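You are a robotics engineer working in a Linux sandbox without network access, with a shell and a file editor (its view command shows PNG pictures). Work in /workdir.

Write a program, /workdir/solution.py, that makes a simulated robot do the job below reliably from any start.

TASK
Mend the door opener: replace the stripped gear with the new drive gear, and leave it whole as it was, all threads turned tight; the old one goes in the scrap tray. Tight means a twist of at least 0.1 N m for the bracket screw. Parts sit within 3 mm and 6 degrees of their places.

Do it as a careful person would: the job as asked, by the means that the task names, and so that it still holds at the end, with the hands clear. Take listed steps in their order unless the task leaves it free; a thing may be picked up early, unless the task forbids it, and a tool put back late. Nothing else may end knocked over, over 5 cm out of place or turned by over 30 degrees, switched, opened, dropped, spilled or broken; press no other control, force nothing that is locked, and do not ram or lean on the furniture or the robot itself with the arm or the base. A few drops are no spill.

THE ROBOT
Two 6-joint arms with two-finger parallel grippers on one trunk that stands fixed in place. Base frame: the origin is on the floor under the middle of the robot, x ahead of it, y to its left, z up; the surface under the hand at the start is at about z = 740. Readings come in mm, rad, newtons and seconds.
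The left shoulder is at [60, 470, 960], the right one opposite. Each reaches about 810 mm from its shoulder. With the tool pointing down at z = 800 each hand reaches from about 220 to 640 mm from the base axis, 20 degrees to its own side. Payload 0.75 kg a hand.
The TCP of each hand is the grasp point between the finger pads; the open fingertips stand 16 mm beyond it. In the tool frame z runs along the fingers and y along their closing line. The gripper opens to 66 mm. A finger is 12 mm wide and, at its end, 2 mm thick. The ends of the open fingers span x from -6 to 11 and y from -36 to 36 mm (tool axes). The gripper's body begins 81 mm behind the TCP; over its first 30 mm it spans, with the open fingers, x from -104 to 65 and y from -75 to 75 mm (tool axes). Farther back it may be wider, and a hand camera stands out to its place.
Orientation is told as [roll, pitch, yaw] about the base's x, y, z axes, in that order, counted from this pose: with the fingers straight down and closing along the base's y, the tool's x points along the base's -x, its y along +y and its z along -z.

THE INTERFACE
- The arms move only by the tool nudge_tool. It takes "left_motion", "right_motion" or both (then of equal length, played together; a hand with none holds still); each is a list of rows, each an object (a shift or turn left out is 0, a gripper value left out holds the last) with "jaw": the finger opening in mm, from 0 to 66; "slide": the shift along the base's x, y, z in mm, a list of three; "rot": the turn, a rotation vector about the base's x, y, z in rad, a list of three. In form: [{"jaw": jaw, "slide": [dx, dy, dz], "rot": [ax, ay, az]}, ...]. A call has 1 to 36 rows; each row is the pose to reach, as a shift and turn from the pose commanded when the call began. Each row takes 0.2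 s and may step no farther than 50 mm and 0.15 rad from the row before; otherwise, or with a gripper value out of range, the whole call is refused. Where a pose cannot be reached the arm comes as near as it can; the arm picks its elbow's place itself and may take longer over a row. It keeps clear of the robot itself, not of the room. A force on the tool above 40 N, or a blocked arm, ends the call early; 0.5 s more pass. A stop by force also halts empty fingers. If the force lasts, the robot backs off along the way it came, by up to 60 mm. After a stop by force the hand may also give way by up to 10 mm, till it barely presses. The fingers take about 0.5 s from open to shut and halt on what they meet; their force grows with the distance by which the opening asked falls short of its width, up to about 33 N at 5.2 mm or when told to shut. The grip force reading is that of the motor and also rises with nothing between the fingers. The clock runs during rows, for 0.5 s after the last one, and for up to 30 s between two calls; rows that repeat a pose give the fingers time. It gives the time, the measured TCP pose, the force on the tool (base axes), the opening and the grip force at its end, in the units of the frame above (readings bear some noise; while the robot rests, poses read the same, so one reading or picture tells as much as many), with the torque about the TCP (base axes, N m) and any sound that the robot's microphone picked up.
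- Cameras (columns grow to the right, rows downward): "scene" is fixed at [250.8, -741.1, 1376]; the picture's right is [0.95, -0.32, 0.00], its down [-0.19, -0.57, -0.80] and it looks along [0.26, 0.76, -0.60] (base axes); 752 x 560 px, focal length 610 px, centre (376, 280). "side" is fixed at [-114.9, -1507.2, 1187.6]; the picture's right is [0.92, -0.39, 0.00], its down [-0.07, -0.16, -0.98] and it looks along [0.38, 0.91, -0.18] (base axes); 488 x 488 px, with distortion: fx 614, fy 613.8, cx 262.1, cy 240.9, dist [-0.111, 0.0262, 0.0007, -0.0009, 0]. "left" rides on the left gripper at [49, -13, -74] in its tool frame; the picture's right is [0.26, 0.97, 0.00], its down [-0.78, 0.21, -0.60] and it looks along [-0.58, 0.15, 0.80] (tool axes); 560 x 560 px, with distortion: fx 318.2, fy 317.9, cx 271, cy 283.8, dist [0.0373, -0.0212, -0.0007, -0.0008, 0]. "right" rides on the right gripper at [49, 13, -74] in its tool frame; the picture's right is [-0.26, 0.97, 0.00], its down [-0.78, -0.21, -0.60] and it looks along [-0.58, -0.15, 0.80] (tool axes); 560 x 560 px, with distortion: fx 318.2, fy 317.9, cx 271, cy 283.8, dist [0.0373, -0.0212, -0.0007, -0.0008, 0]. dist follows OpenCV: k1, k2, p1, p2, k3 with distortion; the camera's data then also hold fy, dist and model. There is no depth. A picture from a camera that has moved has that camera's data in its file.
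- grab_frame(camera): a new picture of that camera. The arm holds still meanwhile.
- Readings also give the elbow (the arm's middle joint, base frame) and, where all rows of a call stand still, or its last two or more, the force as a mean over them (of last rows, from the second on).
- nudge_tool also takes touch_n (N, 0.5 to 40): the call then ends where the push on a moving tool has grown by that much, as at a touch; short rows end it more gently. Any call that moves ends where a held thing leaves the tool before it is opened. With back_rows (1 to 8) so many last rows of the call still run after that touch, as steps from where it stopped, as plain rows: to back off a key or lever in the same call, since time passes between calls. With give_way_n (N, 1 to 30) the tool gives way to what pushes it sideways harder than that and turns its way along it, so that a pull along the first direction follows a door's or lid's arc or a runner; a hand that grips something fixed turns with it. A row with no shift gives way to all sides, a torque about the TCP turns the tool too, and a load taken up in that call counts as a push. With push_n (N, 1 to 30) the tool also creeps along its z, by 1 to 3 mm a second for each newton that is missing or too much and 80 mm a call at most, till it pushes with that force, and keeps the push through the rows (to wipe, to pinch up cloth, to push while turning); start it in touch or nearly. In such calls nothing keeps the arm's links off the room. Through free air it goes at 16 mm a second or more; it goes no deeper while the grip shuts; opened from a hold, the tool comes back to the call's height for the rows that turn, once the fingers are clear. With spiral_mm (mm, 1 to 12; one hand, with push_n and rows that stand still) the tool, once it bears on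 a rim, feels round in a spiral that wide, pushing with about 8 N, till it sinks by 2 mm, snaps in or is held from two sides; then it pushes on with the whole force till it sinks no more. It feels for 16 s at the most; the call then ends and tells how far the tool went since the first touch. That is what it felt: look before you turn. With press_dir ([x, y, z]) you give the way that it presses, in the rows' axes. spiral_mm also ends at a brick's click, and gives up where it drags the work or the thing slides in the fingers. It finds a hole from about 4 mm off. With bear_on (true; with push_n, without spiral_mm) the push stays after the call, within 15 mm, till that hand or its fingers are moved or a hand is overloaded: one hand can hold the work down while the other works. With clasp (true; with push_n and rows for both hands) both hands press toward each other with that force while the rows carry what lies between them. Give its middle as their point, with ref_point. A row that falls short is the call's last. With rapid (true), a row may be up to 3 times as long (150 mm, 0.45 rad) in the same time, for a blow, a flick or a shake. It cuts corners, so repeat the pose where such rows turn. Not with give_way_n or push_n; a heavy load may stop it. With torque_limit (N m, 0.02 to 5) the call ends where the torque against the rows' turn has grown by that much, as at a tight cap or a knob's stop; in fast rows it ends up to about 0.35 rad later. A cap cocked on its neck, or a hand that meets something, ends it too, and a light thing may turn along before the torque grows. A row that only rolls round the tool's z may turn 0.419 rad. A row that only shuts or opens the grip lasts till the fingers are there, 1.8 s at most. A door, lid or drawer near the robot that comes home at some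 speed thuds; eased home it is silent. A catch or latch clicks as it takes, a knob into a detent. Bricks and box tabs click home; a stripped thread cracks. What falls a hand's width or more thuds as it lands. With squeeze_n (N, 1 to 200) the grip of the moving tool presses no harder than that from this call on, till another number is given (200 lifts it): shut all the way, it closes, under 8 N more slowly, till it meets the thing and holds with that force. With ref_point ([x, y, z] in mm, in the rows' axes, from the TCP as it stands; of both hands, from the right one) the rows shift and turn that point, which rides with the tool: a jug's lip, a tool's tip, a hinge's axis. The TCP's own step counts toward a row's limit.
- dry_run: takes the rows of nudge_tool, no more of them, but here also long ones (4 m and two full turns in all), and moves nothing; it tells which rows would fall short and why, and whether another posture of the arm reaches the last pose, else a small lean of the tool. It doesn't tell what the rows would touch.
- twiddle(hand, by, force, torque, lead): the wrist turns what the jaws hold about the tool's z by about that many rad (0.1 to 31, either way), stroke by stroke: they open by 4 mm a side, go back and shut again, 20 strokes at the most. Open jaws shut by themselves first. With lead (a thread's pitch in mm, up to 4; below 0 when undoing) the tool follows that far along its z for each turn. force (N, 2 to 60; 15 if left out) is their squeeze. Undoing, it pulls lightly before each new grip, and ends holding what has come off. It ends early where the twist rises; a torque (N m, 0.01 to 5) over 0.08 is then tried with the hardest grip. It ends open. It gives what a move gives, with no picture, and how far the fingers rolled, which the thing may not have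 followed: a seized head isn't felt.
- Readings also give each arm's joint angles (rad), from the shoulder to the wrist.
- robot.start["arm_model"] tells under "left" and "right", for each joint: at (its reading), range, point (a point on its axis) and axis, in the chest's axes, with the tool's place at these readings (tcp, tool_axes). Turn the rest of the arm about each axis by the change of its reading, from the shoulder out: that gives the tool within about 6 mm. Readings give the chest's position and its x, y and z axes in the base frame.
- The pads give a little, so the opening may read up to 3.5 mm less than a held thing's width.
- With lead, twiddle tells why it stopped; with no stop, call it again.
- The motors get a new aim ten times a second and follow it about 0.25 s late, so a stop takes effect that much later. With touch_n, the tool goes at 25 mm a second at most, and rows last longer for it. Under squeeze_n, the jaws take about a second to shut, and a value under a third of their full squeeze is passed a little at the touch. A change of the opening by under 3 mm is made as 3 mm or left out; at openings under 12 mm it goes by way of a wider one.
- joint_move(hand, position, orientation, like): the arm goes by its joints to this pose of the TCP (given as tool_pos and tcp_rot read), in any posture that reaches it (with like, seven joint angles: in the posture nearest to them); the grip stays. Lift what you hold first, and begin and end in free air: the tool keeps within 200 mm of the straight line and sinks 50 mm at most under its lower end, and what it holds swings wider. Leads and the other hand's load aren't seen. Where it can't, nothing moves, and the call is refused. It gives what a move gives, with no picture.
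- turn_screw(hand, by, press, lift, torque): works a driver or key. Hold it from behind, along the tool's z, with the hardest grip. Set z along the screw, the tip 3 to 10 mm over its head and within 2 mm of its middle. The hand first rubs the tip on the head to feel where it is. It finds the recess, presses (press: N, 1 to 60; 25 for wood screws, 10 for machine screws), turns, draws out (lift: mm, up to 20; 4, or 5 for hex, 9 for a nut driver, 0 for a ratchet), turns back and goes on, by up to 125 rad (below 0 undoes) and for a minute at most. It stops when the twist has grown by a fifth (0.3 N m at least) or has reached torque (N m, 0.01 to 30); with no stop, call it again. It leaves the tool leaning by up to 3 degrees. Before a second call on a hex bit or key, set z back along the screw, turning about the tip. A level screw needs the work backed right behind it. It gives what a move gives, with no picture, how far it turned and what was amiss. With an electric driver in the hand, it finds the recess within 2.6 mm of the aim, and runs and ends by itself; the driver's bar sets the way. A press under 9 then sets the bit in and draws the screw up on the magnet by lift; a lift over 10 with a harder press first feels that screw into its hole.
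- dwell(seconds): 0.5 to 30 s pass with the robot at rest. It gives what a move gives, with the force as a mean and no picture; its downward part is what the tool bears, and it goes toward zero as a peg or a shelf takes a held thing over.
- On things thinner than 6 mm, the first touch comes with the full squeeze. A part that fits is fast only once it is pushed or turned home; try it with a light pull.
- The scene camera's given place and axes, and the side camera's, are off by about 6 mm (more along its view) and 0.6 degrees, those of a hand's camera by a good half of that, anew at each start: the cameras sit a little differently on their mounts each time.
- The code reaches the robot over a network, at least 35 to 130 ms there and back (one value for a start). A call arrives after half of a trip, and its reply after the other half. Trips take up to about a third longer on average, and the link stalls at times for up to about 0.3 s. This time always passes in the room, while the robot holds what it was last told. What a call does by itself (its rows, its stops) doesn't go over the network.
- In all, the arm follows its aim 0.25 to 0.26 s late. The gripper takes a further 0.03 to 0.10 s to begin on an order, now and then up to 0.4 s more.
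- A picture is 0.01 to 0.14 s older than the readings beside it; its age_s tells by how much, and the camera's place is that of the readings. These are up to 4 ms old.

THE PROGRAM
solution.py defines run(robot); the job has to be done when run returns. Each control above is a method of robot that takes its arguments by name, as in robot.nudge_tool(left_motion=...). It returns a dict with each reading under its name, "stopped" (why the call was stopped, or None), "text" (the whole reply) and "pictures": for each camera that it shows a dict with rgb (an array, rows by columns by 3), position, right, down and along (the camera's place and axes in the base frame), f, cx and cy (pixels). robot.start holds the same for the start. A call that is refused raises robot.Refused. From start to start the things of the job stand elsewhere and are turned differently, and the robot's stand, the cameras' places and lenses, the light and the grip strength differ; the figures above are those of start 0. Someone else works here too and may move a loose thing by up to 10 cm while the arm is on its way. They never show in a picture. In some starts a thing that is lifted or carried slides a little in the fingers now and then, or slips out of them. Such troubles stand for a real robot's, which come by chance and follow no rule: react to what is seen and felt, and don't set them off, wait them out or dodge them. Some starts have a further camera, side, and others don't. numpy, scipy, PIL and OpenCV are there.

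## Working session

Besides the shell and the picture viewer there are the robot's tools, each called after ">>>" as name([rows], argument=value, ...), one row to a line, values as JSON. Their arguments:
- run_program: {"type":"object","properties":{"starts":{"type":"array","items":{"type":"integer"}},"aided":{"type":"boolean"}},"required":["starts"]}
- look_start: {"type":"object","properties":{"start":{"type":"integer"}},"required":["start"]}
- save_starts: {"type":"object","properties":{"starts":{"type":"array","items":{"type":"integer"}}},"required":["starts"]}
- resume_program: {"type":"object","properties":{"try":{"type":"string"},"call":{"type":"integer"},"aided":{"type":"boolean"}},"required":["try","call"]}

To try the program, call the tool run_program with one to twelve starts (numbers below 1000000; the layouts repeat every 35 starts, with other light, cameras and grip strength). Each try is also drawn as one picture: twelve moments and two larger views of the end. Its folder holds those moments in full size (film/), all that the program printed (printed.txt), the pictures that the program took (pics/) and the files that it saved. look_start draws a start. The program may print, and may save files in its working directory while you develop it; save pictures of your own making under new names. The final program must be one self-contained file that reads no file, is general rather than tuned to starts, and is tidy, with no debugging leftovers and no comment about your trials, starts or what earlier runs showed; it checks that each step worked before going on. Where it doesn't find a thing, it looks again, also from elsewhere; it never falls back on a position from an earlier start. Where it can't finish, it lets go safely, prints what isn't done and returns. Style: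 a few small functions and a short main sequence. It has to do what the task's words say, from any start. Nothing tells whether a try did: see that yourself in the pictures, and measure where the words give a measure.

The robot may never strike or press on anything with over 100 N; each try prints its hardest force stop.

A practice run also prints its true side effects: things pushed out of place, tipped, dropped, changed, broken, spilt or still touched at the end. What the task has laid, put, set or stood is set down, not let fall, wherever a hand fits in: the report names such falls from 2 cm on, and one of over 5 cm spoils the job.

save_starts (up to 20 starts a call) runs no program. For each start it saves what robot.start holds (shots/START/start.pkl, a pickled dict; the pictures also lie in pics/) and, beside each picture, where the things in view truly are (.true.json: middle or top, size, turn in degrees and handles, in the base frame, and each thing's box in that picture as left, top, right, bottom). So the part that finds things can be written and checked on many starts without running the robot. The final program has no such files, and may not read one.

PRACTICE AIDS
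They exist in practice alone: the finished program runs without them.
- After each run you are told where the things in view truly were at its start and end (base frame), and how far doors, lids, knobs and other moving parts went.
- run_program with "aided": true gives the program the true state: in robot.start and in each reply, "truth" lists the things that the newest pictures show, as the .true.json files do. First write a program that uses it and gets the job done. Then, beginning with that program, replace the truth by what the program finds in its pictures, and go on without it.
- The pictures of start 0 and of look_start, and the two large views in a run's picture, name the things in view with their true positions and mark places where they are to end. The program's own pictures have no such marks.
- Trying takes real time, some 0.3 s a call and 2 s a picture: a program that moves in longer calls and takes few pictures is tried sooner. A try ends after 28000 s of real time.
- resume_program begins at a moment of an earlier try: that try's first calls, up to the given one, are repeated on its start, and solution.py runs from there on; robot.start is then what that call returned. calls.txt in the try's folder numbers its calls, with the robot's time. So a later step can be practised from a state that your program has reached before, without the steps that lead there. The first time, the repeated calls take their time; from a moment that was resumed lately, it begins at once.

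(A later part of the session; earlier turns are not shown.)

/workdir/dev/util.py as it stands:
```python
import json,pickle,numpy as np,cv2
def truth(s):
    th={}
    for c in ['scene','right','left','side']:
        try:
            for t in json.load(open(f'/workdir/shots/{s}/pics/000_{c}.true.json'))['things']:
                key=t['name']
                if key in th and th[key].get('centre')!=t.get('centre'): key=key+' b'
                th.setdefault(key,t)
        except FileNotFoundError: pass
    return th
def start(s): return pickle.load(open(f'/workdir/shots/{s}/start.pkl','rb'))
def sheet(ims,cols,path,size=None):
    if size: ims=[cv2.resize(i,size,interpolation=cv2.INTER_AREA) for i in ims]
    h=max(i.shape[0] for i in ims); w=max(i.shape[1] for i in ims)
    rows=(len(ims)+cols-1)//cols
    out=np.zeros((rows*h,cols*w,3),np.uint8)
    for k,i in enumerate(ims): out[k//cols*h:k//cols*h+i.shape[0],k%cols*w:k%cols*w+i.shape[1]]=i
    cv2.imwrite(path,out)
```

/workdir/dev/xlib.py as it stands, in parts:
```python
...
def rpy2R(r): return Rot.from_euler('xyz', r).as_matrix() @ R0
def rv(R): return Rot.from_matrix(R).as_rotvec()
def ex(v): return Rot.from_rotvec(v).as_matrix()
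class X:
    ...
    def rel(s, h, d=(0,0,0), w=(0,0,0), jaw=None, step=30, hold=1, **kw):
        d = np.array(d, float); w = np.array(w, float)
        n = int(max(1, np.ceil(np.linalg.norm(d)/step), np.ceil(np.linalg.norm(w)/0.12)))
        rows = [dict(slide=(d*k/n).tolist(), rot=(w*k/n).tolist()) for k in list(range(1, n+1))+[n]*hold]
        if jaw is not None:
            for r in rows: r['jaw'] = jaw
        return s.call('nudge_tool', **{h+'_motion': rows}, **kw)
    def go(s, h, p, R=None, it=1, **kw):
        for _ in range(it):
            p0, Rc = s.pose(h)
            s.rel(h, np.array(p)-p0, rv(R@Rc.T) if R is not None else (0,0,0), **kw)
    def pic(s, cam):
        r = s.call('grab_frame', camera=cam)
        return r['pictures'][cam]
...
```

```bash
cd /workdir/dev; cat > kin.py <<'E'
import numpy as np
from scipy.spatial.transform import Rotation as Rot
from xlib import rpy2R, rv, ex
J6=[0,1,3,4,5,6]
class Kin:
    def __init__(s,start,h):
        m=start['arm_model'][h]; c=np.array(start['chest position'])
        s.q0=np.array(m['at'])[J6]; s.pt=np.array(m['point'])[J6]+c; s.ax=np.array(m['axis'])[J6]; s.ax/=np.linalg.norm(s.ax,axis=1)[:,None]
        s.p0=np.array(m['tcp'])+c; s.R0=Rot.from_matrix(np.array(m['tool_axes']).T).as_matrix()
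    def fk(s,q):
        R=np.eye(3); t=np.zeros(3); A=[];P=[]
        for a,p,d in zip(s.ax,s.pt,q-s.q0):
            A.append(R@a); P.append(R@p+t)
            E=ex(a*d); t=t+R@(p-E@p); R=R@E
        p=R@s.p0+t; A=np.array(A)
        return p,R@s.R0,np.vstack([np.cross(A,p-np.array(P)).T,A.T])
    def ik(s,p,R,q):
        q=q.copy()
        for _ in range(20):
            a,B,J=s.fk(q); d=np.linalg.solve(J,np.r_[p-a,rv(R@B.T)]); q+=np.clip(d,-.3,.3)
            if abs(d).max()<1e-7: break
        return q
E
python3 -c "
from kin import *
import pickle
np.set_printoptions(precision=1,suppress=True,linewidth=200)
log=pickle.load(open('/workdir/runs/004_start5/log.pkl','rb'))
st=log[0][2]; K=Kin(st,'right'); h='right'
print(st['arm_model']['right'])
cp=np.array(st[h+'_tool_pos']); cR=rpy2R(st[h+'_tcp_rot'])
prev=None
for n,kw,r in log[1:]:
    if h+'_motion' in kw:
        row=kw[h+'_motion'][-1]; cp=cp+row['slide']; cR=ex(row['rot'])@cR
    q=np.array(r[h+'_joint angles'])[J6]
    p,R,J=K.fk(q)
    qm=K.ik(np.array(r[h+'_tool_pos']),rpy2R(r[h+'_tcp_rot']),q); qc=K.ik(cp,cR,q)
    tau=J[:3].T@np.array(r[h+'_ft_force'])/1000+J[3:].T@np.array(r[h+'_moment'])
    if prev is None: prev=qm
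    print('fkerr',p-r[h+'_tool_pos'],'dq',(qm-prev)*1000,'lag',(qc-qm)*1000,'tau',np.array2string(tau,precision=2))
    prev=qm
"
```

```text
{'at': [0.89378, 0.21345, 0.0, 1.37532, 0.00017, 1.56661, 0.88959], 'range': [[-3.05433, 3.05433], [-1.81514, 1.22173], [0.0, 0.0], [0.03491, 3.10669], [-3.05433, 3.05433], [-1.8326, 2.19911], [-3.05433, 3.05433]], 'point': [[60.0, -470.0, -48.0], [60.0, -470.0, 0.0], [60.0, -470.0, 0.0], [136.3, -375.1, 280.6], [261.5, -219.2, 277.0], [324.2, -141.3, 275.2], [323.3, -142.4, 170.4]], 'axis': [[0.0, 0.0, 1.0], [-0.7795, 0.6265, 0.0], [0.0, 0.0, 0.0], [-0.7795, 0.6265, 0.0], [0.6264, 0.7793, -0.018], [-0.7795, 0.6265, 0.0001], [-0.0088, -0.0108, -0.9999]], 'slides': [False, False, False, False, False, False, False], 'tcp': [322.5, -143.4, 75.4], 'tool_axes': [[-1.0, -0.0034, 0.0081], [-0.0035, 0.9999, -0.0107], [-0.008, -0.0108, -0.9999]]}
fkerr [0.  0.2 0.5] dq [0. 0. 0. 0. 0. 0.] lag [-0.4  0.9 -1.3  1.5  1.6 -0.4] tau [-0.19 -0.2   0.05 -0.04  0.2   0.01]
fkerr [ 0.1 -0.1  0.7] dq [   4.7  539.  -428.5    1.8 -120.6    6.6] lag [  2.8  13.2 -24.    1.3   9.2   4.6] tau [-0.23  0.88  1.9  -0.15  1.47 -0.02]
fkerr [-0.1  0.3  0.8] dq [ 0.1  1.1 -1.7  0.   0.6  0.1] lag [  2.7  12.1 -22.3   1.3   8.6   4.6] tau [-0.25  0.18  1.41 -0.12  1.36  0.01]
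fkerr [-0.   0.2  0.1] dq [ 0.2  0.8 -1.1  0.   0.3  0.2] lag [  2.5  11.3 -21.1   1.3   8.3   4.3] tau [-0.05 -0.16  1.22 -0.05  1.38 -0.01]
fkerr [-0.1  0.1  0.2] dq [-0.5 -0.8  1.7  1.3 -2.5 -0.6] lag [  3.   12.1 -22.9   0.   10.8   5. ] tau [-0.44 -0.18  1.12 -0.25  1.26 -0.03]
fkerr [ 0.2 -0.  -0.2] dq [ 0.5 -0.8  0.1  0.   0.7  0.5] lag [  2.4  12.8 -22.9   0.   10.1   4.4] tau [-0.07  0.18  0.99 -0.05  0.96  0.01]
fkerr [ 0.2 -0.  -0.1] dq [ 0.   0.1  0.2  0.  -0.3 -0. ] lag [  2.4  12.8 -23.1   0.   10.4   4.4] tau [ 0.52 -0.02  0.79  0.14  0.86 -0.03]
fkerr [ 0.2 -0.1  0. ] dq [ 0.1  0.4 -0.5  0.   0.   0.1] lag [  2.3  12.3 -22.7   0.   10.3   4.3] tau [ 0.19 -0.42  0.66  0.01  0.95 -0.02]
fkerr [ 0.2 -0.2  0. ] dq [ 0.1  0.4 -0.7  0.   0.3  0.1] lag [  0.8  15.  -27.6   0.   12.6   2.8] tau [1.11 1.23 2.57 0.32 1.85 0.01]
fkerr [-0.1 -0.3 -0.2] dq [-0.4  4.2 -6.4  0.3 -1.4 -0.5] lag [ -0.2  13.9 -26.9  -0.3  16.6   1.8] tau [ 0.35  1.21  2.82  0.05  2.02 -0.01]
fkerr [0.1 0.  0.4] dq [-0.   0.7 -1.2 -0.   0.6 -0. ] lag [ -1.6  16.3 -31.3  -0.3  18.7   0.5] tau [ 0.3   1.05  2.57  0.05  1.86 -0.01]
fkerr [-0.3 -0.3 -1.1] dq [  0.3   3.5 -10.5  -1.6   5.7   0.5] lag [ -3.4  15.9 -26.6   1.3  15.6  -1.5] tau [-0.1   0.67  2.47 -0.05  1.96 -0.  ]
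fkerr [ 0.2 -0.2 -0.2] dq [-1.9  1.7 -2.1  1.6  1.7 -2.1] lag [ -2.9  17.4 -30.3  -0.3  16.6  -0.8] tau [0.15 0.11 1.66 0.03 1.55 0.03]
fkerr [ 0.2 -0.2 -0.2] dq [0. 0. 0. 0. 0. 0.] lag [ -1.5  14.2 -24.5  -0.3  13.9   0.6] tau [-0.56 -0.11  1.1  -0.23  1.17  0.01]
fkerr [ 0.3 -0.2 -0. ] dq [-0.   0.8 -0.8  0.   0.  -0. ] lag [ -0.   10.3 -18.   -0.3  11.3   2. ] tau [ 0.32 -1.02 -1.23  0.08 -0.56 -0.01]
fkerr [ 0.3 -0.2  0.2] dq [ 0.   0.1  0.5  0.  -0.6 -0. ] lag [  1.4   7.1 -12.7  -0.3   9.2   3.4] tau [-0.12 -0.35  0.29 -0.08  0.51 -0.02]
fkerr [ 0.2 -0.4  0.2] dq [ 0.2  2.3  4.5 -0.  -0.4  0.2] lag [  2.6   1.7 -11.6  -0.3   7.    4.6] tau [ 0.3  -0.75 -1.41  0.06 -0.88 -0.01]
fkerr [-0.1  0.3 -0. ] dq [ 0.7 -3.2 13.3  0.2 -8.7  0.7] lag [  3.3   1.9 -19.2  -0.5  13.1   5.4] tau [ 0.03 -0.39 -1.41 -0.01 -1.07  0.01]
fkerr [-0.1  0.3  0.4] dq [ 0.2  0.5 -2.2 -0.8  1.1  0.3] lag [ -1.2  10.6 -33.9   0.3  19.8   0.8] tau [0.45 1.27 2.29 0.13 1.49 0.02]
fkerr [ 0.2 -0.6 -0.2] dq [ -4.1  -0.7 -12.8   1.3   5.6  -4.2] lag [ -1.3  20.7 -38.6  -1.   22.2   0.8] tau [-0.18  1.14  2.62 -0.06  1.86  0.02]
fkerr [ 0.2 -0.5  0.5] dq [ 0.1  4.1 -0.2 -0.7  3.3  0.2] lag [  2.8   7.2 -20.9  -0.3  11.    4.8] tau [-0.21 -1.06 -1.56 -0.06 -0.86  0.01]
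fkerr [0.3 0.1 0.7] dq [ 4.3 -2.2 14.6  0.5 -8.1  4.2] lag [  2.7   0.2 -18.6  -0.8  11.3   4.8] tau [-0.56 -0.92 -1.89 -0.23 -1.24 -0.01]
fkerr [ 0.  -0.1  0.5] dq [ -9.2  15.1 -47.6   0.2  21.2  -7.1] lag [ -2.3  16.8 -29.4  -1.   17.   -2.2] tau [ 0.07  1.43  2.95 -0.03  2.09  0.04]
fkerr [-0.2  0.2 -0.2] dq [ 10.7  -2.7  52.9  -1.2 -23.1   7.6] lag [  1.1 -12.1 -23.9   0.3  13.2   4.3] tau [-0.39 -0.52 -3.28 -0.16 -2.79 -0.02]
fkerr [ 0.3 -0.2 -0.4] dq [ 1.2 -0.1 -0.4  0.1  0.6  2.2] lag [  1.1  -8.2 -30.5   0.2  15.9   3.3] tau [-0.03  0.83 -0.4  -0.05 -0.84 -0.03]
fkerr [ 0.  -0.5 -0.2] dq [ -0.2  -0.1 -11.1   0.6   4.   -0.2] lag [  2.5  -4.2 -26.6  -0.4  15.2   4.6] tau [-0.17  1.2   0.97 -0.1   0.2  -0.01]
fkerr [ 0.1 -0.2 -0.2] dq [  1.1  -1.4 -11.3  -0.8   5.7   1.3] lag [  2.5   1.1 -22.5   0.4  12.8   4.5] tau [ 0.33  1.15  1.76  0.13  1.02 -0.02]
fkerr [ 0.4 -0.4 -0.4] dq [ 2.1 -1.5  2.1  1.3 -2.2  2. ] lag [  1.5   6.5 -31.9  -0.8  18.3   3.6] tau [-0.34  0.91  1.53 -0.14  0.96 -0.01]
fkerr [-0.3 -0.6 -0.3] dq [  1.7   2.8 -13.9  -1.3   6.3   1.9] lag [  0.9   7.7 -25.4   0.5  15.4   2.8] tau [-0.09  0.65  2.1  -0.02  1.62 -0.  ]
fkerr [ 0.  -0.2  0.3] dq [-0. -0.  0. -0. -0. -0.] lag [ -0.2   3.7 -18.    0.5  12.1   1.7] tau [-0.07 -0.2  -0.07 -0.1   0.01  0.01]
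fkerr [-0.3 -0.4 -0.2] dq [-0.6 -0.8  3.9  1.  -1.  -0.7] lag [ -0.8   0.6 -14.6  -0.5   9.7   1.3] tau [-0.09 -0.47 -0.93 -0.02 -0.62  0.01]
fkerr [-0.2 -0.2 -0.3] dq [-0.3 -0.2  9.2  0.7 -3.3 -0.4] lag [ -1.6  -3.1 -16.5  -1.2   9.8   0.6] tau [ 0.39 -0.53 -2.13  0.12 -1.69  0.02]
fkerr [0.  0.2 0. ] dq [ 0.4 -1.5 11.9 -1.7 -6.6  0.6] lag [ -3.1  -5.5 -21.2   0.5  13.1  -1.1] tau [ 0.05 -0.53 -2.37 -0.02 -1.92 -0.02]
fkerr [-0.3 -0.3 -0.1] dq [-1.6  1.1  2.4 -0.  -3.5 -1.6] lag [ -2.7 -10.4 -16.5   0.5  13.3  -0.7] tau [ 0.47 -0.92 -2.74  0.16 -2.07 -0.01]
fkerr [0.2 0.1 0.7] dq [-0.3 -0.3 -7.2  1.7  3.7  0.5] lag [  1.    1.5 -30.8  -1.2  19.4   2.2] tau [0.08 1.53 1.84 0.02 0.88 0.01]
fkerr [ 0.2 -0.6 -0.2] dq [  0.9  -0.5 -22.2   0.1  11.4  -0.1] lag [  3.5  14.1 -30.7  -1.2  18.2   5.6] tau [-0.45  1.15  2.6  -0.21  1.85 -0.01]
fkerr [ 0.3 -0.4  0.2] dq [ 0.1  0.1  8.2 -0.7 -2.5  1.1] lag [  0.1   2.  -16.8  -0.5  10.6   1.1] tau [-0.02 -0.87 -1.63 -0.   -1.04  0.01]
fkerr [-0.  -0.5 -0.5] dq [-0.1 -0.4 16.9 -0.4 -7.9 -1.1] lag [ -3.2  -9.2 -12.3  -0.1   8.7  -1.1] tau [ 0.02 -0.52 -2.38  0.01 -1.93  0.01]
fkerr [ 0.6 -0.6  0.3] dq [  5.6   5.6 -37.9   0.8  15.1   5.6] lag [  2.3  25.3 -48.7  -0.9  27.7   4.5] tau [0.71 1.53 3.17 0.25 2.23 0.01]
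fkerr [ 0.2 -0.1  0. ] dq [ -8.8  -4.4  55.7  -0.5 -24.9  -7. ] lag [  0.  -10.5 -30.   -0.4  18.5   0.3] tau [ 0.11 -0.42 -3.03  0.01 -2.6  -0.03]
fkerr [ 0.2 -0.  -0.2] dq [-0.1 -0.5  0.3 -0.   0.2 -0.1] lag [  0.1 -10.5 -32.6  -0.4  21.1   0.4] tau [-0.04 -0.04 -1.8  -0.04 -1.72  0.  ]
fkerr [ 0.2 -0.2  0. ] dq [-0.4 -1.1 -1.   1.6  3.3 -0.6] lag [  0.5 -10.  -34.   -2.   20.7   1. ] tau [-0.05  1.41  0.42 -0.04 -0.44  0.01]
fkerr [-0.   0.1  0.2] dq [-0.5 -0.9 -4.8 -0.3  2.9 -0.4] lag [  1.1  -9.6 -31.5  -1.7  20.7   1.4] tau [-0.05  1.2   0.57 -0.09 -0.21 -0.02]
fkerr [-0.2 -0.1 -0.2] dq [ 0.5  0.5 -2.3 -1.2  3.3  0.6] lag [  0.6 -10.7 -31.5  -0.4  20.2   0.8] tau [ 0.27  1.17  0.24  0.06 -0.5  -0.01]
fkerr [0.4 0.2 0.9] dq [ 0.4 -1.5 -3.3  0.   4.8  0.4] lag [  0.2  -9.7 -30.6  -0.4  18.3   0.4] tau [ 0.37  1.26  0.57  0.12 -0.23  0.01]
fkerr [0.3 0.1 0.5] dq [-0.5 -1.1  0.7  1.2 -1.1 -0.6] lag [  0.7  -8.1 -28.9  -1.7  16.5   1. ] tau [ 0.15  1.67  0.77  0.08 -0.23  0.03]
fkerr [ 0.3 -0.1  0.3] dq [ 0.2  0.6 -1.8  0.   1.2  0.2] lag [  0.4  -8.2 -24.7  -1.7  12.5   0.8] tau [ 0.11  0.06 -1.09  0.03 -0.99 -0.02]
fkerr [ 0.2 -0.1 -0. ] dq [ 0.3 -1.5  1.6 -1.3 -5.   0.5] lag [  0.1  -6.2 -24.   -0.4  14.6   0.3] tau [ 0.08 -0.16 -1.86  0.01 -1.62  0.  ]
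fkerr [ 0.2  0.  -0.1] dq [-0.5 -0.2  0.1  1.2 -1.4 -0.7] lag [  0.6  -5.4 -21.8  -1.6  13.1   0.9] tau [-0.53 -0.51 -1.76 -0.2  -1.35  0.  ]
fkerr [0.3 0.2 0.3] dq [ 0.5  0.1 -0.5 -1.6 -0.8  0.7] lag [  0.1  -4.9 -19.   -0.1  11.    0.2] tau [-0.38  0.15 -0.99 -0.2  -0.92 -0.02]
fkerr [0.3 0.2 0.2] dq [-0.  -0.1 -0.2 -0.   0.3  0. ] lag [  0.1  -6.5 -25.7  -0.1  19.4   0.2] tau [-0.13  0.36 -1.06 -0.07 -1.22  0.01]
fkerr [ 0.1 -0.1  0. ] dq [-0.3  0.5 -1.5  0.7  6.6 -0.4] lag [  0.4  -8.5 -31.4  -0.7  21.5   0.6] tau [-0.12  1.39  0.74 -0.09 -0.14 -0.01]
fkerr [-0.  -0.2 -0.4] dq [-0.   0.4 -2.1 -0.   1.7 -0. ] lag [  0.4  -7.4 -22.2  -0.7  11.1   0.6] tau [-0.15 -0.02 -1.06 -0.05 -0.91  0.03]
fkerr [ 0.1 -0.1 -0.3] dq [  0.1  -1.1   6.4  -0.  -11.7   0.1] lag [  0.3  -4.5 -21.6  -0.7  14.1   0.5] tau [-0.11 -0.62 -2.21 -0.06 -1.71  0.  ]
fkerr [-0.1 -0.3  0. ] dq [ -0.1   0.7 -14.9   0.3  23.4  -0.2] lag [  0.5 -10.4 -30.7  -1.1  19.9   0.8] tau [-0.13  1.78  0.95 -0.06 -0.1  -0.  ]
fkerr [ 0.  -0.2 -0.2] dq [ -0.   -0.4  11.    0.1 -22.    0. ] lag [  0.5  -4.8 -17.7  -1.2  12.7   0.7] tau [-0.31 -0.64 -1.93 -0.15 -1.43 -0.02]
fkerr [ 0.1 -0.1 -0.1] dq [ 0.  -0.6  1.4  0.  -0.8  0. ] lag [  0.5  -4.2 -19.2  -1.2  13.5   0.7] tau [ 0.19 -0.83 -2.06  0.05 -1.5   0.  ]
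fkerr [-0.1 -0.4 -0.7] dq [ 0.  -0.7  1.2  0.  -0.6  0. ] lag [  0.5  -3.6 -20.4  -1.2  14.1   0.7] tau [-0.28 -0.7  -1.66 -0.15 -1.17  0.02]
fkerr [0.3 0.1 0.3] dq [-0.  -0.1 -0.2 -0.   0.3  0. ] lag [  0.5  -3.5 -20.2  -1.2  13.8   0.7] tau [ 0.29 -0.57 -1.31  0.11 -0.92 -0.03]
```

```bash
cd /workdir/dev; python3 -c "
from util import *
p='/workdir/runs/003_start5/pics/'
def z(i,x0,y0,w,h,f):
    im=cv2.imread(p+f'{i:03d}_right.png')[y0:y0+h,x0:x0+w]
    im=(255*(im/255.)**0.55).astype(np.uint8)
    im=cv2.resize(im,None,fx=f,fy=f,interpolation=cv2.INTER_CUBIC)
    for x in range((x0+19)//20*20,x0+w,20): cv2.putText(im,str(x),(int((x-x0+.5)*f),12),0,.4,(0,255,0)); cv2.line(im,(int((x-x0+.5)*f),0),(int((x-x0+.5)*f),20),(0,255,0))
    for y in range((y0+19)//20*20,y0+h,20): cv2.putText(im,str(y),(0,int((y-y0+.5)*f)),0,.4,(0,255,0)); cv2.line(im,(0,int((y-y0+.5)*f)),(20,int((y-y0+.5)*f)),(0,255,0))
    return im
sheet([z(3,120,170,340,170,4.5),z(32,120,170,340,170,4.5)],1,'a.png')
"
```

```text
(no output)
```

View /workdir/dev/a.png

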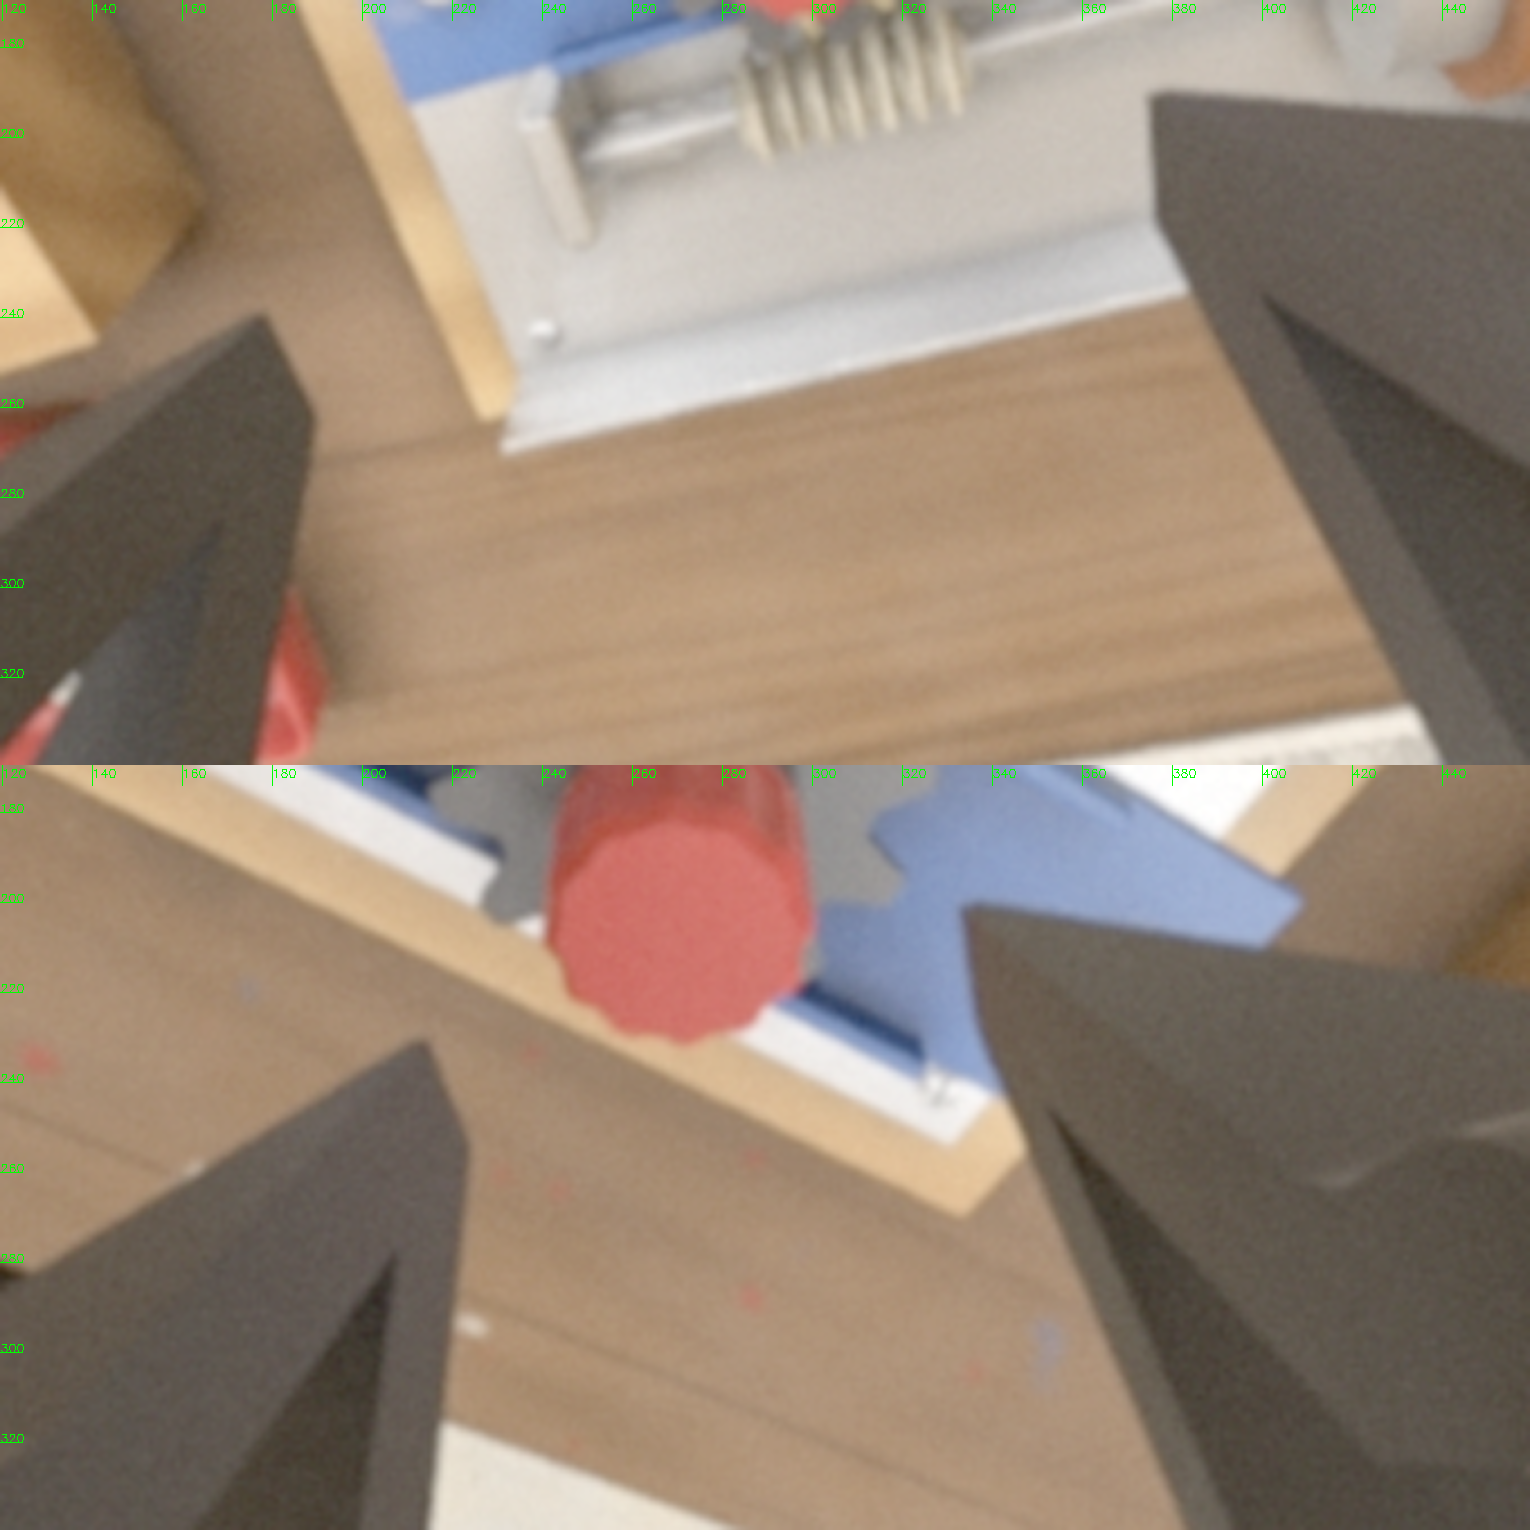

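```bash
cd /workdir/dev; cat > f0.py <<'E'
from util import *
from xlib import *
from scipy.optimize import least_squares
def ray(c,u):
    K=np.array([[c['f'],0,c['cx']],[0,c['fy'],c['cy']],[0,0,1]])
    x=cv2.undistortPoints(np.array([[u]],float),K,np.array(c['dist']))[0,0]; return np.r_[x,1]
for s in (5,0,1,2,3):
  st=start(s)
  for h in ('right','left'):
    c=st['pictures'][h]; R=rpy2R(st[h+'_tcp_rot']); p=np.array(st[h+'_tool_pos'])
    t=R.T@(c['position']-p); C=R.T@np.array([c['right'],c['down'],c['along']]).T
    print(s,h,t,np.round(C.T,3).tolist(),c['f'],c['fy'],c['cx'],c['cy'],c['dist'],c['rgb'].shape)
st=start(5);h='right'
c=st['pictures'][h]; R=rpy2R(st[h+'_tcp_rot']); p=np.array(st[h+'_tool_pos'])
t=R.T@(c['position']-p); C=R.T@np.array([c['right'],c['down'],c['along']]).T
for name,sg,ob in (('-A',-1,[(66,(178.5,240)),(40,(214,231))]),('-B',-1,[(66,(189.5,262)),(40,(223.5,254))]),('+A',1,[(66,(375.3,191)),(40,(333.5,201.5))]),('+B',1,[(66,(376.7,219)),(40,(337.5,230))])):
    def res(P):
        r=[]
        for g,u in ob:
            q=C.T@(P+[0,sg*g/2,0]-t); r+=list((q/q[2]-ray(c,u))[:2]*318)
        return r
    o=least_squares(res,[0,0,16.]); print(name,o.x,o.fun)
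E
python3 f0.py
```

```text
5 right [ 49.01  13.38 -73.71] [[-0.258, 0.966, -0.001], [-0.775, -0.207, -0.596], [-0.576, -0.153, 0.803]] 318.2 317.9 271.0 283.8 [ 0.04 -0.02 -0.   -0.    0.  ] (560, 560, 3)
5 left [ 47.99 -13.41 -73.47] [[0.254, 0.967, -0.001], [-0.777, 0.204, -0.596], [-0.576, 0.152, 0.803]] 318.2 317.9 271.0 283.8 [ 0.04 -0.02 -0.   -0.    0.  ] (560, 560, 3)
0 right [ 49.19  13.46 -73.53] [[-0.255, 0.967, 0.001], [-0.776, -0.204, -0.597], [-0.577, -0.154, 0.802]] 318.2 317.9 271.0 283.8 [ 0.04 -0.02 -0.   -0.    0.  ] (560, 560, 3)
0 left [ 48.27 -13.31 -73.71] [[0.257, 0.967, 0.001], [-0.775, 0.207, -0.597], [-0.577, 0.152, 0.802]] 318.2 317.9 271.0 283.8 [ 0.04 -0.02 -0.   -0.    0.  ] (560, 560, 3)
1 right [ 47.59  12.94 -73.19] [[-0.256, 0.967, 0.001], [-0.776, -0.205, -0.597], [-0.577, -0.153, 0.803]] 318.2 317.9 271.0 283.8 [ 0.04 -0.02 -0.   -0.    0.  ] (560, 560, 3)
1 left [ 49.46 -12.97 -73.54] [[0.257, 0.966, 0.0], [-0.776, 0.206, -0.596], [-0.576, 0.153, 0.803]] 318.2 317.9 271.0 283.8 [ 0.04 -0.02 -0.   -0.    0.  ] (560, 560, 3)
2 right [ 46.61  12.87 -72.24] [[-0.255, 0.967, 0.002], [-0.776, -0.203, -0.598], [-0.577, -0.154, 0.802]] 318.2 317.9 271.0 283.8 [ 0.04 -0.02 -0.   -0.    0.  ] (560, 560, 3)
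2 left [ 49.4  -12.79 -73.43] [[0.256, 0.967, 0.0], [-0.776, 0.205, -0.597], [-0.577, 0.153, 0.802]] 318.2 317.9 271.0 283.8 [ 0.04 -0.02 -0.   -0.    0.  ] (560, 560, 3)
3 right [ 48.59  13.51 -73.26] [[-0.254, 0.967, 0.001], [-0.776, -0.203, -0.597], [-0.578, -0.153, 0.802]] 318.2 317.9 271.0 283.8 [ 0.04 -0.02 -0.   -0.    0.  ] (560, 560, 3)
3 left [ 49.2  -13.66 -73.56] [[0.256, 0.967, 0.0], [-0.775, 0.206, -0.598], [-0.578, 0.153, 0.802]] 318.2 317.9 271.0 283.8 [ 0.04 -0.02 -0.   -0.    0.  ] (560, 560, 3)
-A [ 5.58  1.93 23.59] [-0.04 -0.16  0.04  0.15]
-B [-3.75  1.9  23.59] [-0.01 -0.04  0.01  0.04]
+A [ 5.66  2.46 23.39] [-0.   -0.02  0.    0.02]
+B [-4.27  2.3  23.26] [ 0.19  0.8  -0.19 -0.82]
```

```bash
cd /workdir/dev; cat > e3.py <<'E'
def main(x):
    tr = {t['name']: t for t in x.r.start['truth']}
    c = np.array(tr['shaft cap']['centre']); c[2]=0
    home = dict(left=[250, 330, 1050], right=[250, -300, 1080])
    def at(h,p,rpy):
        x.go(h,p,rpy2R(rpy)); x.pic(h)
    x.go('left', home['left'], rpy2R([0,0,0]))
    for d,r in (((-40,0,1000),(0,0,0)),((-60,-40,940),(0,0,0)),((-40,-40,900),(0,0,0.7)),((-20,-58,880),(0,0,1.5)),((0,-58,860),(0,0,0.7)),((0,-58,860),(0,0,0)),
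                ((0,-58,900),(0,0,-0.8)),((0,-58,900),(0,0,-1.57)),((-30,0,920),(0,0,-2.3)),((-60,-20,920),(0,0,-1.2)),((-90,-20,850),(0,-0.4,0))):
        at('right',c+d,r)
    x.go('right', c+(-90,-20,1020), rpy2R([0,0,0]))
    b=np.array(tr['screw block']['centre'])
    at('right',b+(0,40,240),(0,0,0)); at('right',b+(-60,60,240),(0,0,-0.6)); at('right',b+(90,30,240),(0,0,0))
    x.go('right', home['right'], rpy2R([0,0,0]))
    for j in (50,40,30,20,12,66):
        x.rel('right',jaw=j,hold=3); x.pic('right')
    x.go('left', c+(-40,100,1000), rpy2R([0,0,0]))
    for d,r in (((-40,20,1000),(0,0,0)),((-60,60,940),(0,0,0)),((-40,60,900),(0,0,-0.7)),((-20,58,900),(0,0,-1.5)),((0,58,880),(0,0,-0.7)),((0,58,880),(0,0,0)),
                ((0,58,900),(0,0,0.8)),((0,58,900),(0,0,1.57)),((0,140,950),(0,0,0.8)),((0,140,950),(0,0,0)),((0,140,950),(0,0,-1.2))):
        at('left',c+d,r)
    g=np.array(tr['new drive gear']['centre'])
    at('left',g+(0,0,200),(0,0,0)); at('left',g+(0,0,110),(0,0,0)); at('left',g+(0,0,60),(0,0,0));at('left',g+(0,0,60),(0,0,0.8));at('left',g+(0,0,60),(0,0,1.6))
    x.go('left', g+(0,0,200), rpy2R([0,0,0]))
    for j in (50,40,30,20,12,66):
        x.rel('left',jaw=j,hold=3); x.pic('left')
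E
cat xlib.py e3.py > ../solution.py
```

```text
(no output)
```

>>> run_program(starts=[13,24], aided=true)

```text
start 13: the program ran to its end; ended at 94 s after 89 calls; force stops 0; side effects: none; picture: runs/005_start13/film.png
truly, at the start (base frame, mm): new drive gear middle [551.0, 277.0, 755.0], turned 89.0 degrees; bearing bracket middle [350.0, 60.0, 818.0], turned -90.0 degrees; chain sprocket middle [350.0, 60.0, 833.0], turned -90.0 degrees; bracket screw middle [350.0, 118.0, 811.0], turned -90.0 degrees; bracket screw middle [350.0, 2.0, 811.0], turned -90.0 degrees; shaft cap middle [350.0, 60.0, 851.0], turned -90.0 degrees; stripped gear middle [350.0, 60.0, 789.0], turned -90.0 degrees; scrap tray inside top [476.0, -155.0, 744.0], turned -33.0 degrees; cross screwdriver middle [334.0, -264.0, 848.0], turned -98.0 degrees; screw block middle [320.0, -202.0, 775.0], turned -80.0 degrees; scrap tray middle [476.0, -155.0, 754.0], turned -123.0 degrees; leaflet middle [710.0, -8.0, 873.0], turned -81.0 degrees
truly, at the end (base frame, mm): new drive gear middle [551.0, 277.0, 755.0], turned 89.0 degrees; bearing bracket middle [350.0, 60.0, 818.0], turned -90.0 degrees; chain sprocket middle [350.0, 60.0, 833.0], turned -90.0 degrees; bracket screw middle [350.0, 118.0, 811.0], turned -90.0 degrees; bracket screw middle [350.0, 2.0, 811.0], turned -90.0 degrees; shaft cap middle [350.0, 60.0, 851.0], turned -90.0 degrees; stripped gear middle [350.0, 60.0, 789.0], turned -90.0 degrees; scrap tray inside top [476.0, -155.0, 744.0], turned -33.0 degrees; cross screwdriver middle [334.0, -264.0, 848.0], turned -98.0 degrees; screw block middle [320.0, -202.0, 775.0], turned -80.0 degrees; leaflet middle [710.0, -8.0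, 873.0], turned -81.0 degrees; scrap tray middle [476.0, -155.0, 754.0], turned -123.0 degrees

start 24: the program ran to its end; ended at 97 s after 89 calls; force stops 0; side effects: none; picture: runs/005_start24/film.png
truly, at the start (base frame, mm): new drive gear middle [466.0, 219.0, 755.0], turned 119.0 degrees; bearing bracket middle [400.0, -40.0, 818.0], turned -90.0 degrees; chain sprocket middle [400.0, -40.0, 833.0], turned -90.0 degrees; bracket screw middle [400.0, 18.0, 811.0], turned -90.0 degrees; bracket screw middle [400.0, -98.0, 811.0], turned -90.0 degrees; shaft cap middle [400.0, -40.0, 851.0], turned -90.0 degrees; stripped gear middle [400.0, -40.0, 789.0], turned -90.0 degrees; scrap tray inside top [484.0, -276.0, 744.0], turned 28.0 degrees; cross screwdriver middle [350.0, -308.0, 848.0], turned -83.0 degrees; screw block middle [321.0, -252.0, 775.0], turned -65.0 degrees; scrap tray middle [484.0, -276.0, 754.0], turned -62.0 degrees; leaflet middle [695.0, 50.0, 873.0], turned -92.0 degrees
truly, at the end (base frame, mm): new drive gear middle [466.0, 219.0, 755.0], turned 119.0 degrees; bearing bracket middle [400.0, -40.0, 818.0], turned -90.0 degrees; chain sprocket middle [400.0, -40.0, 833.0], turned -90.0 degrees; bracket screw middle [400.0, 18.0, 811.0], turned -90.0 degrees; bracket screw middle [400.0, -98.0, 811.0], turned -90.0 degrees; shaft cap middle [400.0, -40.0, 851.0], turned -90.0 degrees; stripped gear middle [400.0, -40.0, 789.0], turned -90.0 degrees; scrap tray inside top [484.0, -276.0, 744.0], turned 28.0 degrees; cross screwdriver middle [350.0, -308.0, 848.0], turned -83.0 degrees; leaflet middle [695.0, 50.0, 873.0], turned -92.0 degrees; screw block middle [321.0, -252.0, 775.0], turned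 -65.0 degrees; scrap tray middle [484.0, -276.0, 754.0], turned -62.0 degrees
```

```bash
cd /workdir/dev; ls ../runs; python3 -c "
from util import *
import glob
f=sorted(glob.glob('/workdir/runs/*start13/pics/*t.png'))[2:]
ims=[]
for n in f:
    im=cv2.imread(n); cv2.putText(im,n.split('/')[-1],(5,30),0,1,(0,255,0),2); ims.append(im)
sheet(ims,7,'a.png',(270,270))
"
```

```text
003_start5
004_start5
005_start13
005_start24
```

View /workdir/dev/a.png

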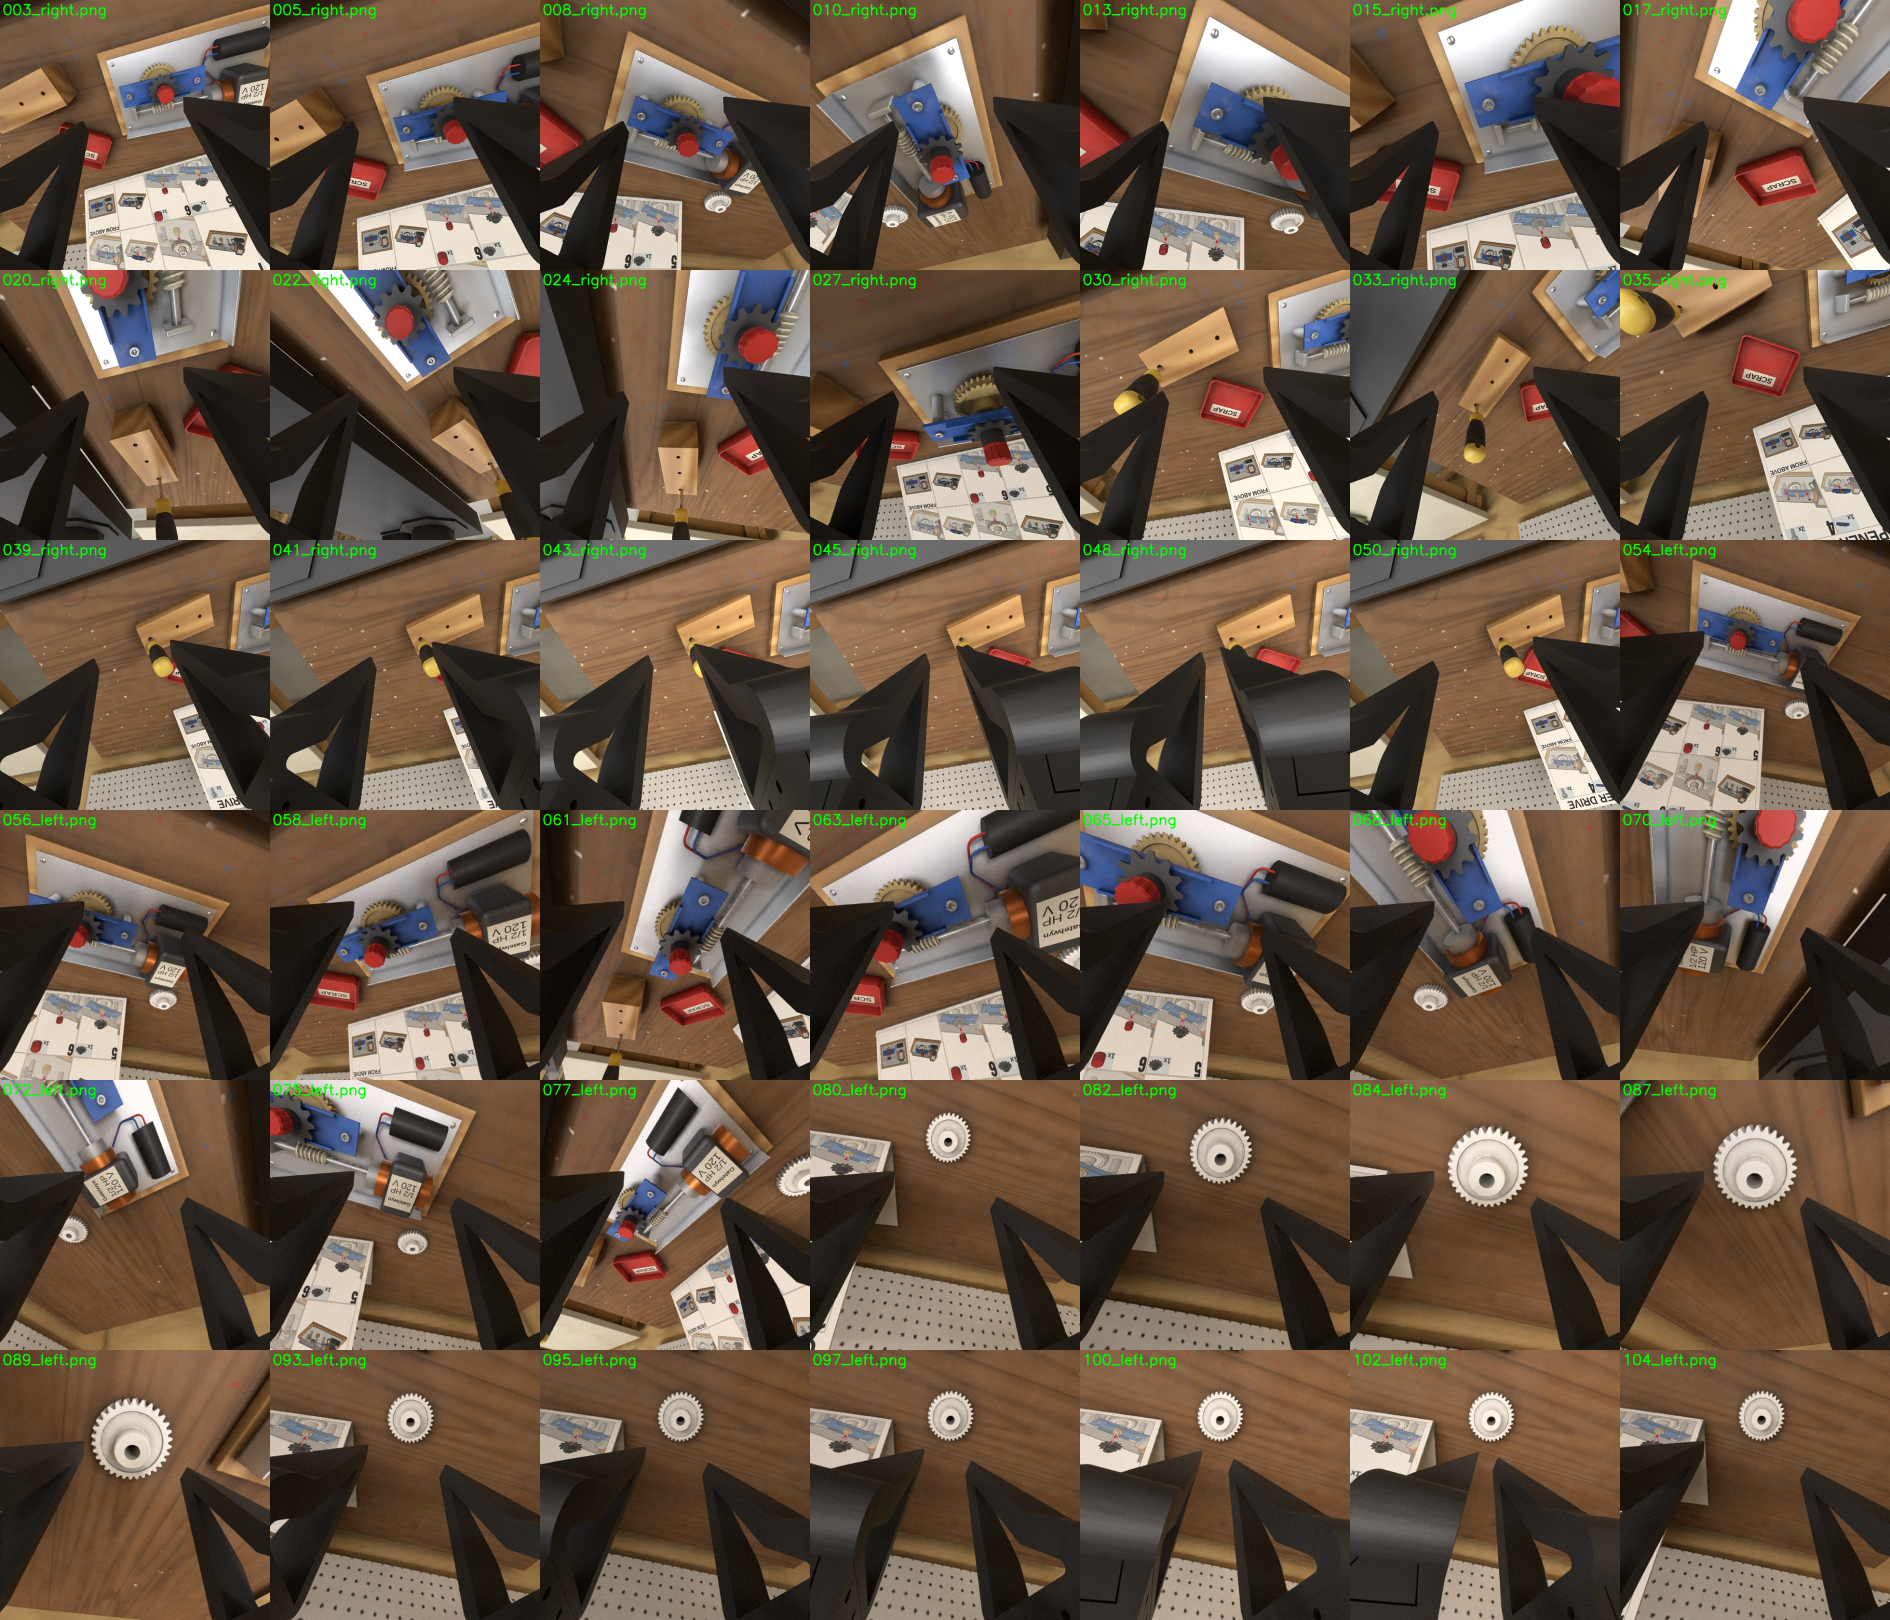

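```bash
cd /workdir/dev; cat > vis.py <<'E'
import numpy as np, cv2
from scipy.spatial.transform import Rotation as Rot
from scipy.ndimage import map_coordinates
def pose(p=(0,0,0),R=np.eye(3)):
    T=np.eye(4); T[:3,:3]=R; T[:3,3]=p; return T
def ex(v): return Rot.from_rotvec(v).as_matrix()
def apply(T,P): return P@T[:3,:3].T+T[:3,3]
inv=np.linalg.inv
CUES=dict(warm=(1,0,-1),blue=(-1,0,1),red=(1,-1,0),bright=(.33,.34,.33),dark=(-.33,-.34,-.33),wood=(.8,.4,-.7),cool=(-1,0,1))
class View:
    def __init__(s,pic):
        s.rgb=np.asarray(pic['rgb'],np.float32)
        s.img=cv2.GaussianBlur(s.rgb,(0,0),0.8)
        s.f=np.array([pic['f'],pic.get('fy',pic['f'])]); s.c=np.array([pic['cx'],pic['cy']])-0.5
        s.dist=np.array(pic.get('dist',np.zeros(5)),float)
        s.T=pose(pic['position'],Rot.from_matrix(np.array([pic['right'],pic['down'],pic['along']]).T).as_matrix())
    def project(s,P):
        q=(P-s.T[:3,3])@s.T[:3,:3]; z=np.maximum(q[...,2],1.)
        x,y=q[...,0]/z,q[...,1]/z; k1,k2,p1,p2,_=s.dist
        r=np.minimum(x*x+y*y,2.); g=1+k1*r+k2*r*r
        return np.stack([x*g+2*p1*x*y+p2*(r+2*x*x),y*g+p1*(r+2*y*y)+2*p2*x*y],-1)*s.f+s.c
    def ray(s,u):
        K=np.array([[s.f[0],0,s.c[0]],[0,s.f[1],s.c[1]],[0,0,1]])
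        x=cv2.undistortPoints(np.array(u,float).reshape(-1,1,2),K,s.dist).reshape(np.shape(u))
        return np.concatenate([x,np.ones_like(x[...,:1])],-1)@s.T[:3,:3].T
    def on_plane(s,u,z):
        d=s.ray(u); return s.T[:3,3]+d*((z-s.T[2,3])/d[...,2:])
    def sample(s,u):
        u=np.asarray(u,np.float32); m=u.reshape(-1,u.shape[-2],2)
        return cv2.remap(s.img,m[...,0],m[...,1],cv2.INTER_LINEAR,borderMode=cv2.BORDER_REPLICATE).reshape(*u.shape[:-1],3)
E
python3 -c "
from util import *
from vis import *
np.set_printoptions(precision=1,suppress=True)
v=View(start(0)['pictures']['scene'])
for u in ((278.6,249.6),(324.4,369.6),(446.4,340.4),(331.6,358),(288.6,250),(436,333.5)): print(v.on_plane(u,753)-[450,-40,0])
p='/workdir/runs/005_start13/pics/'
sheet([cv2.imread(p+n+'.png') for n in ('003_right','054_left','075_left','077_left','027_right','010_right')],3,'a.png')
"
```

```text
[-70.9 237.8 753. ]
[-69.8 -87.3 753. ]
[120.5 -86.3 753. ]
[-53.8 -67.7 753. ]
[-53.8 230.6 753. ]
[111.8 -66.9 753. ]
```

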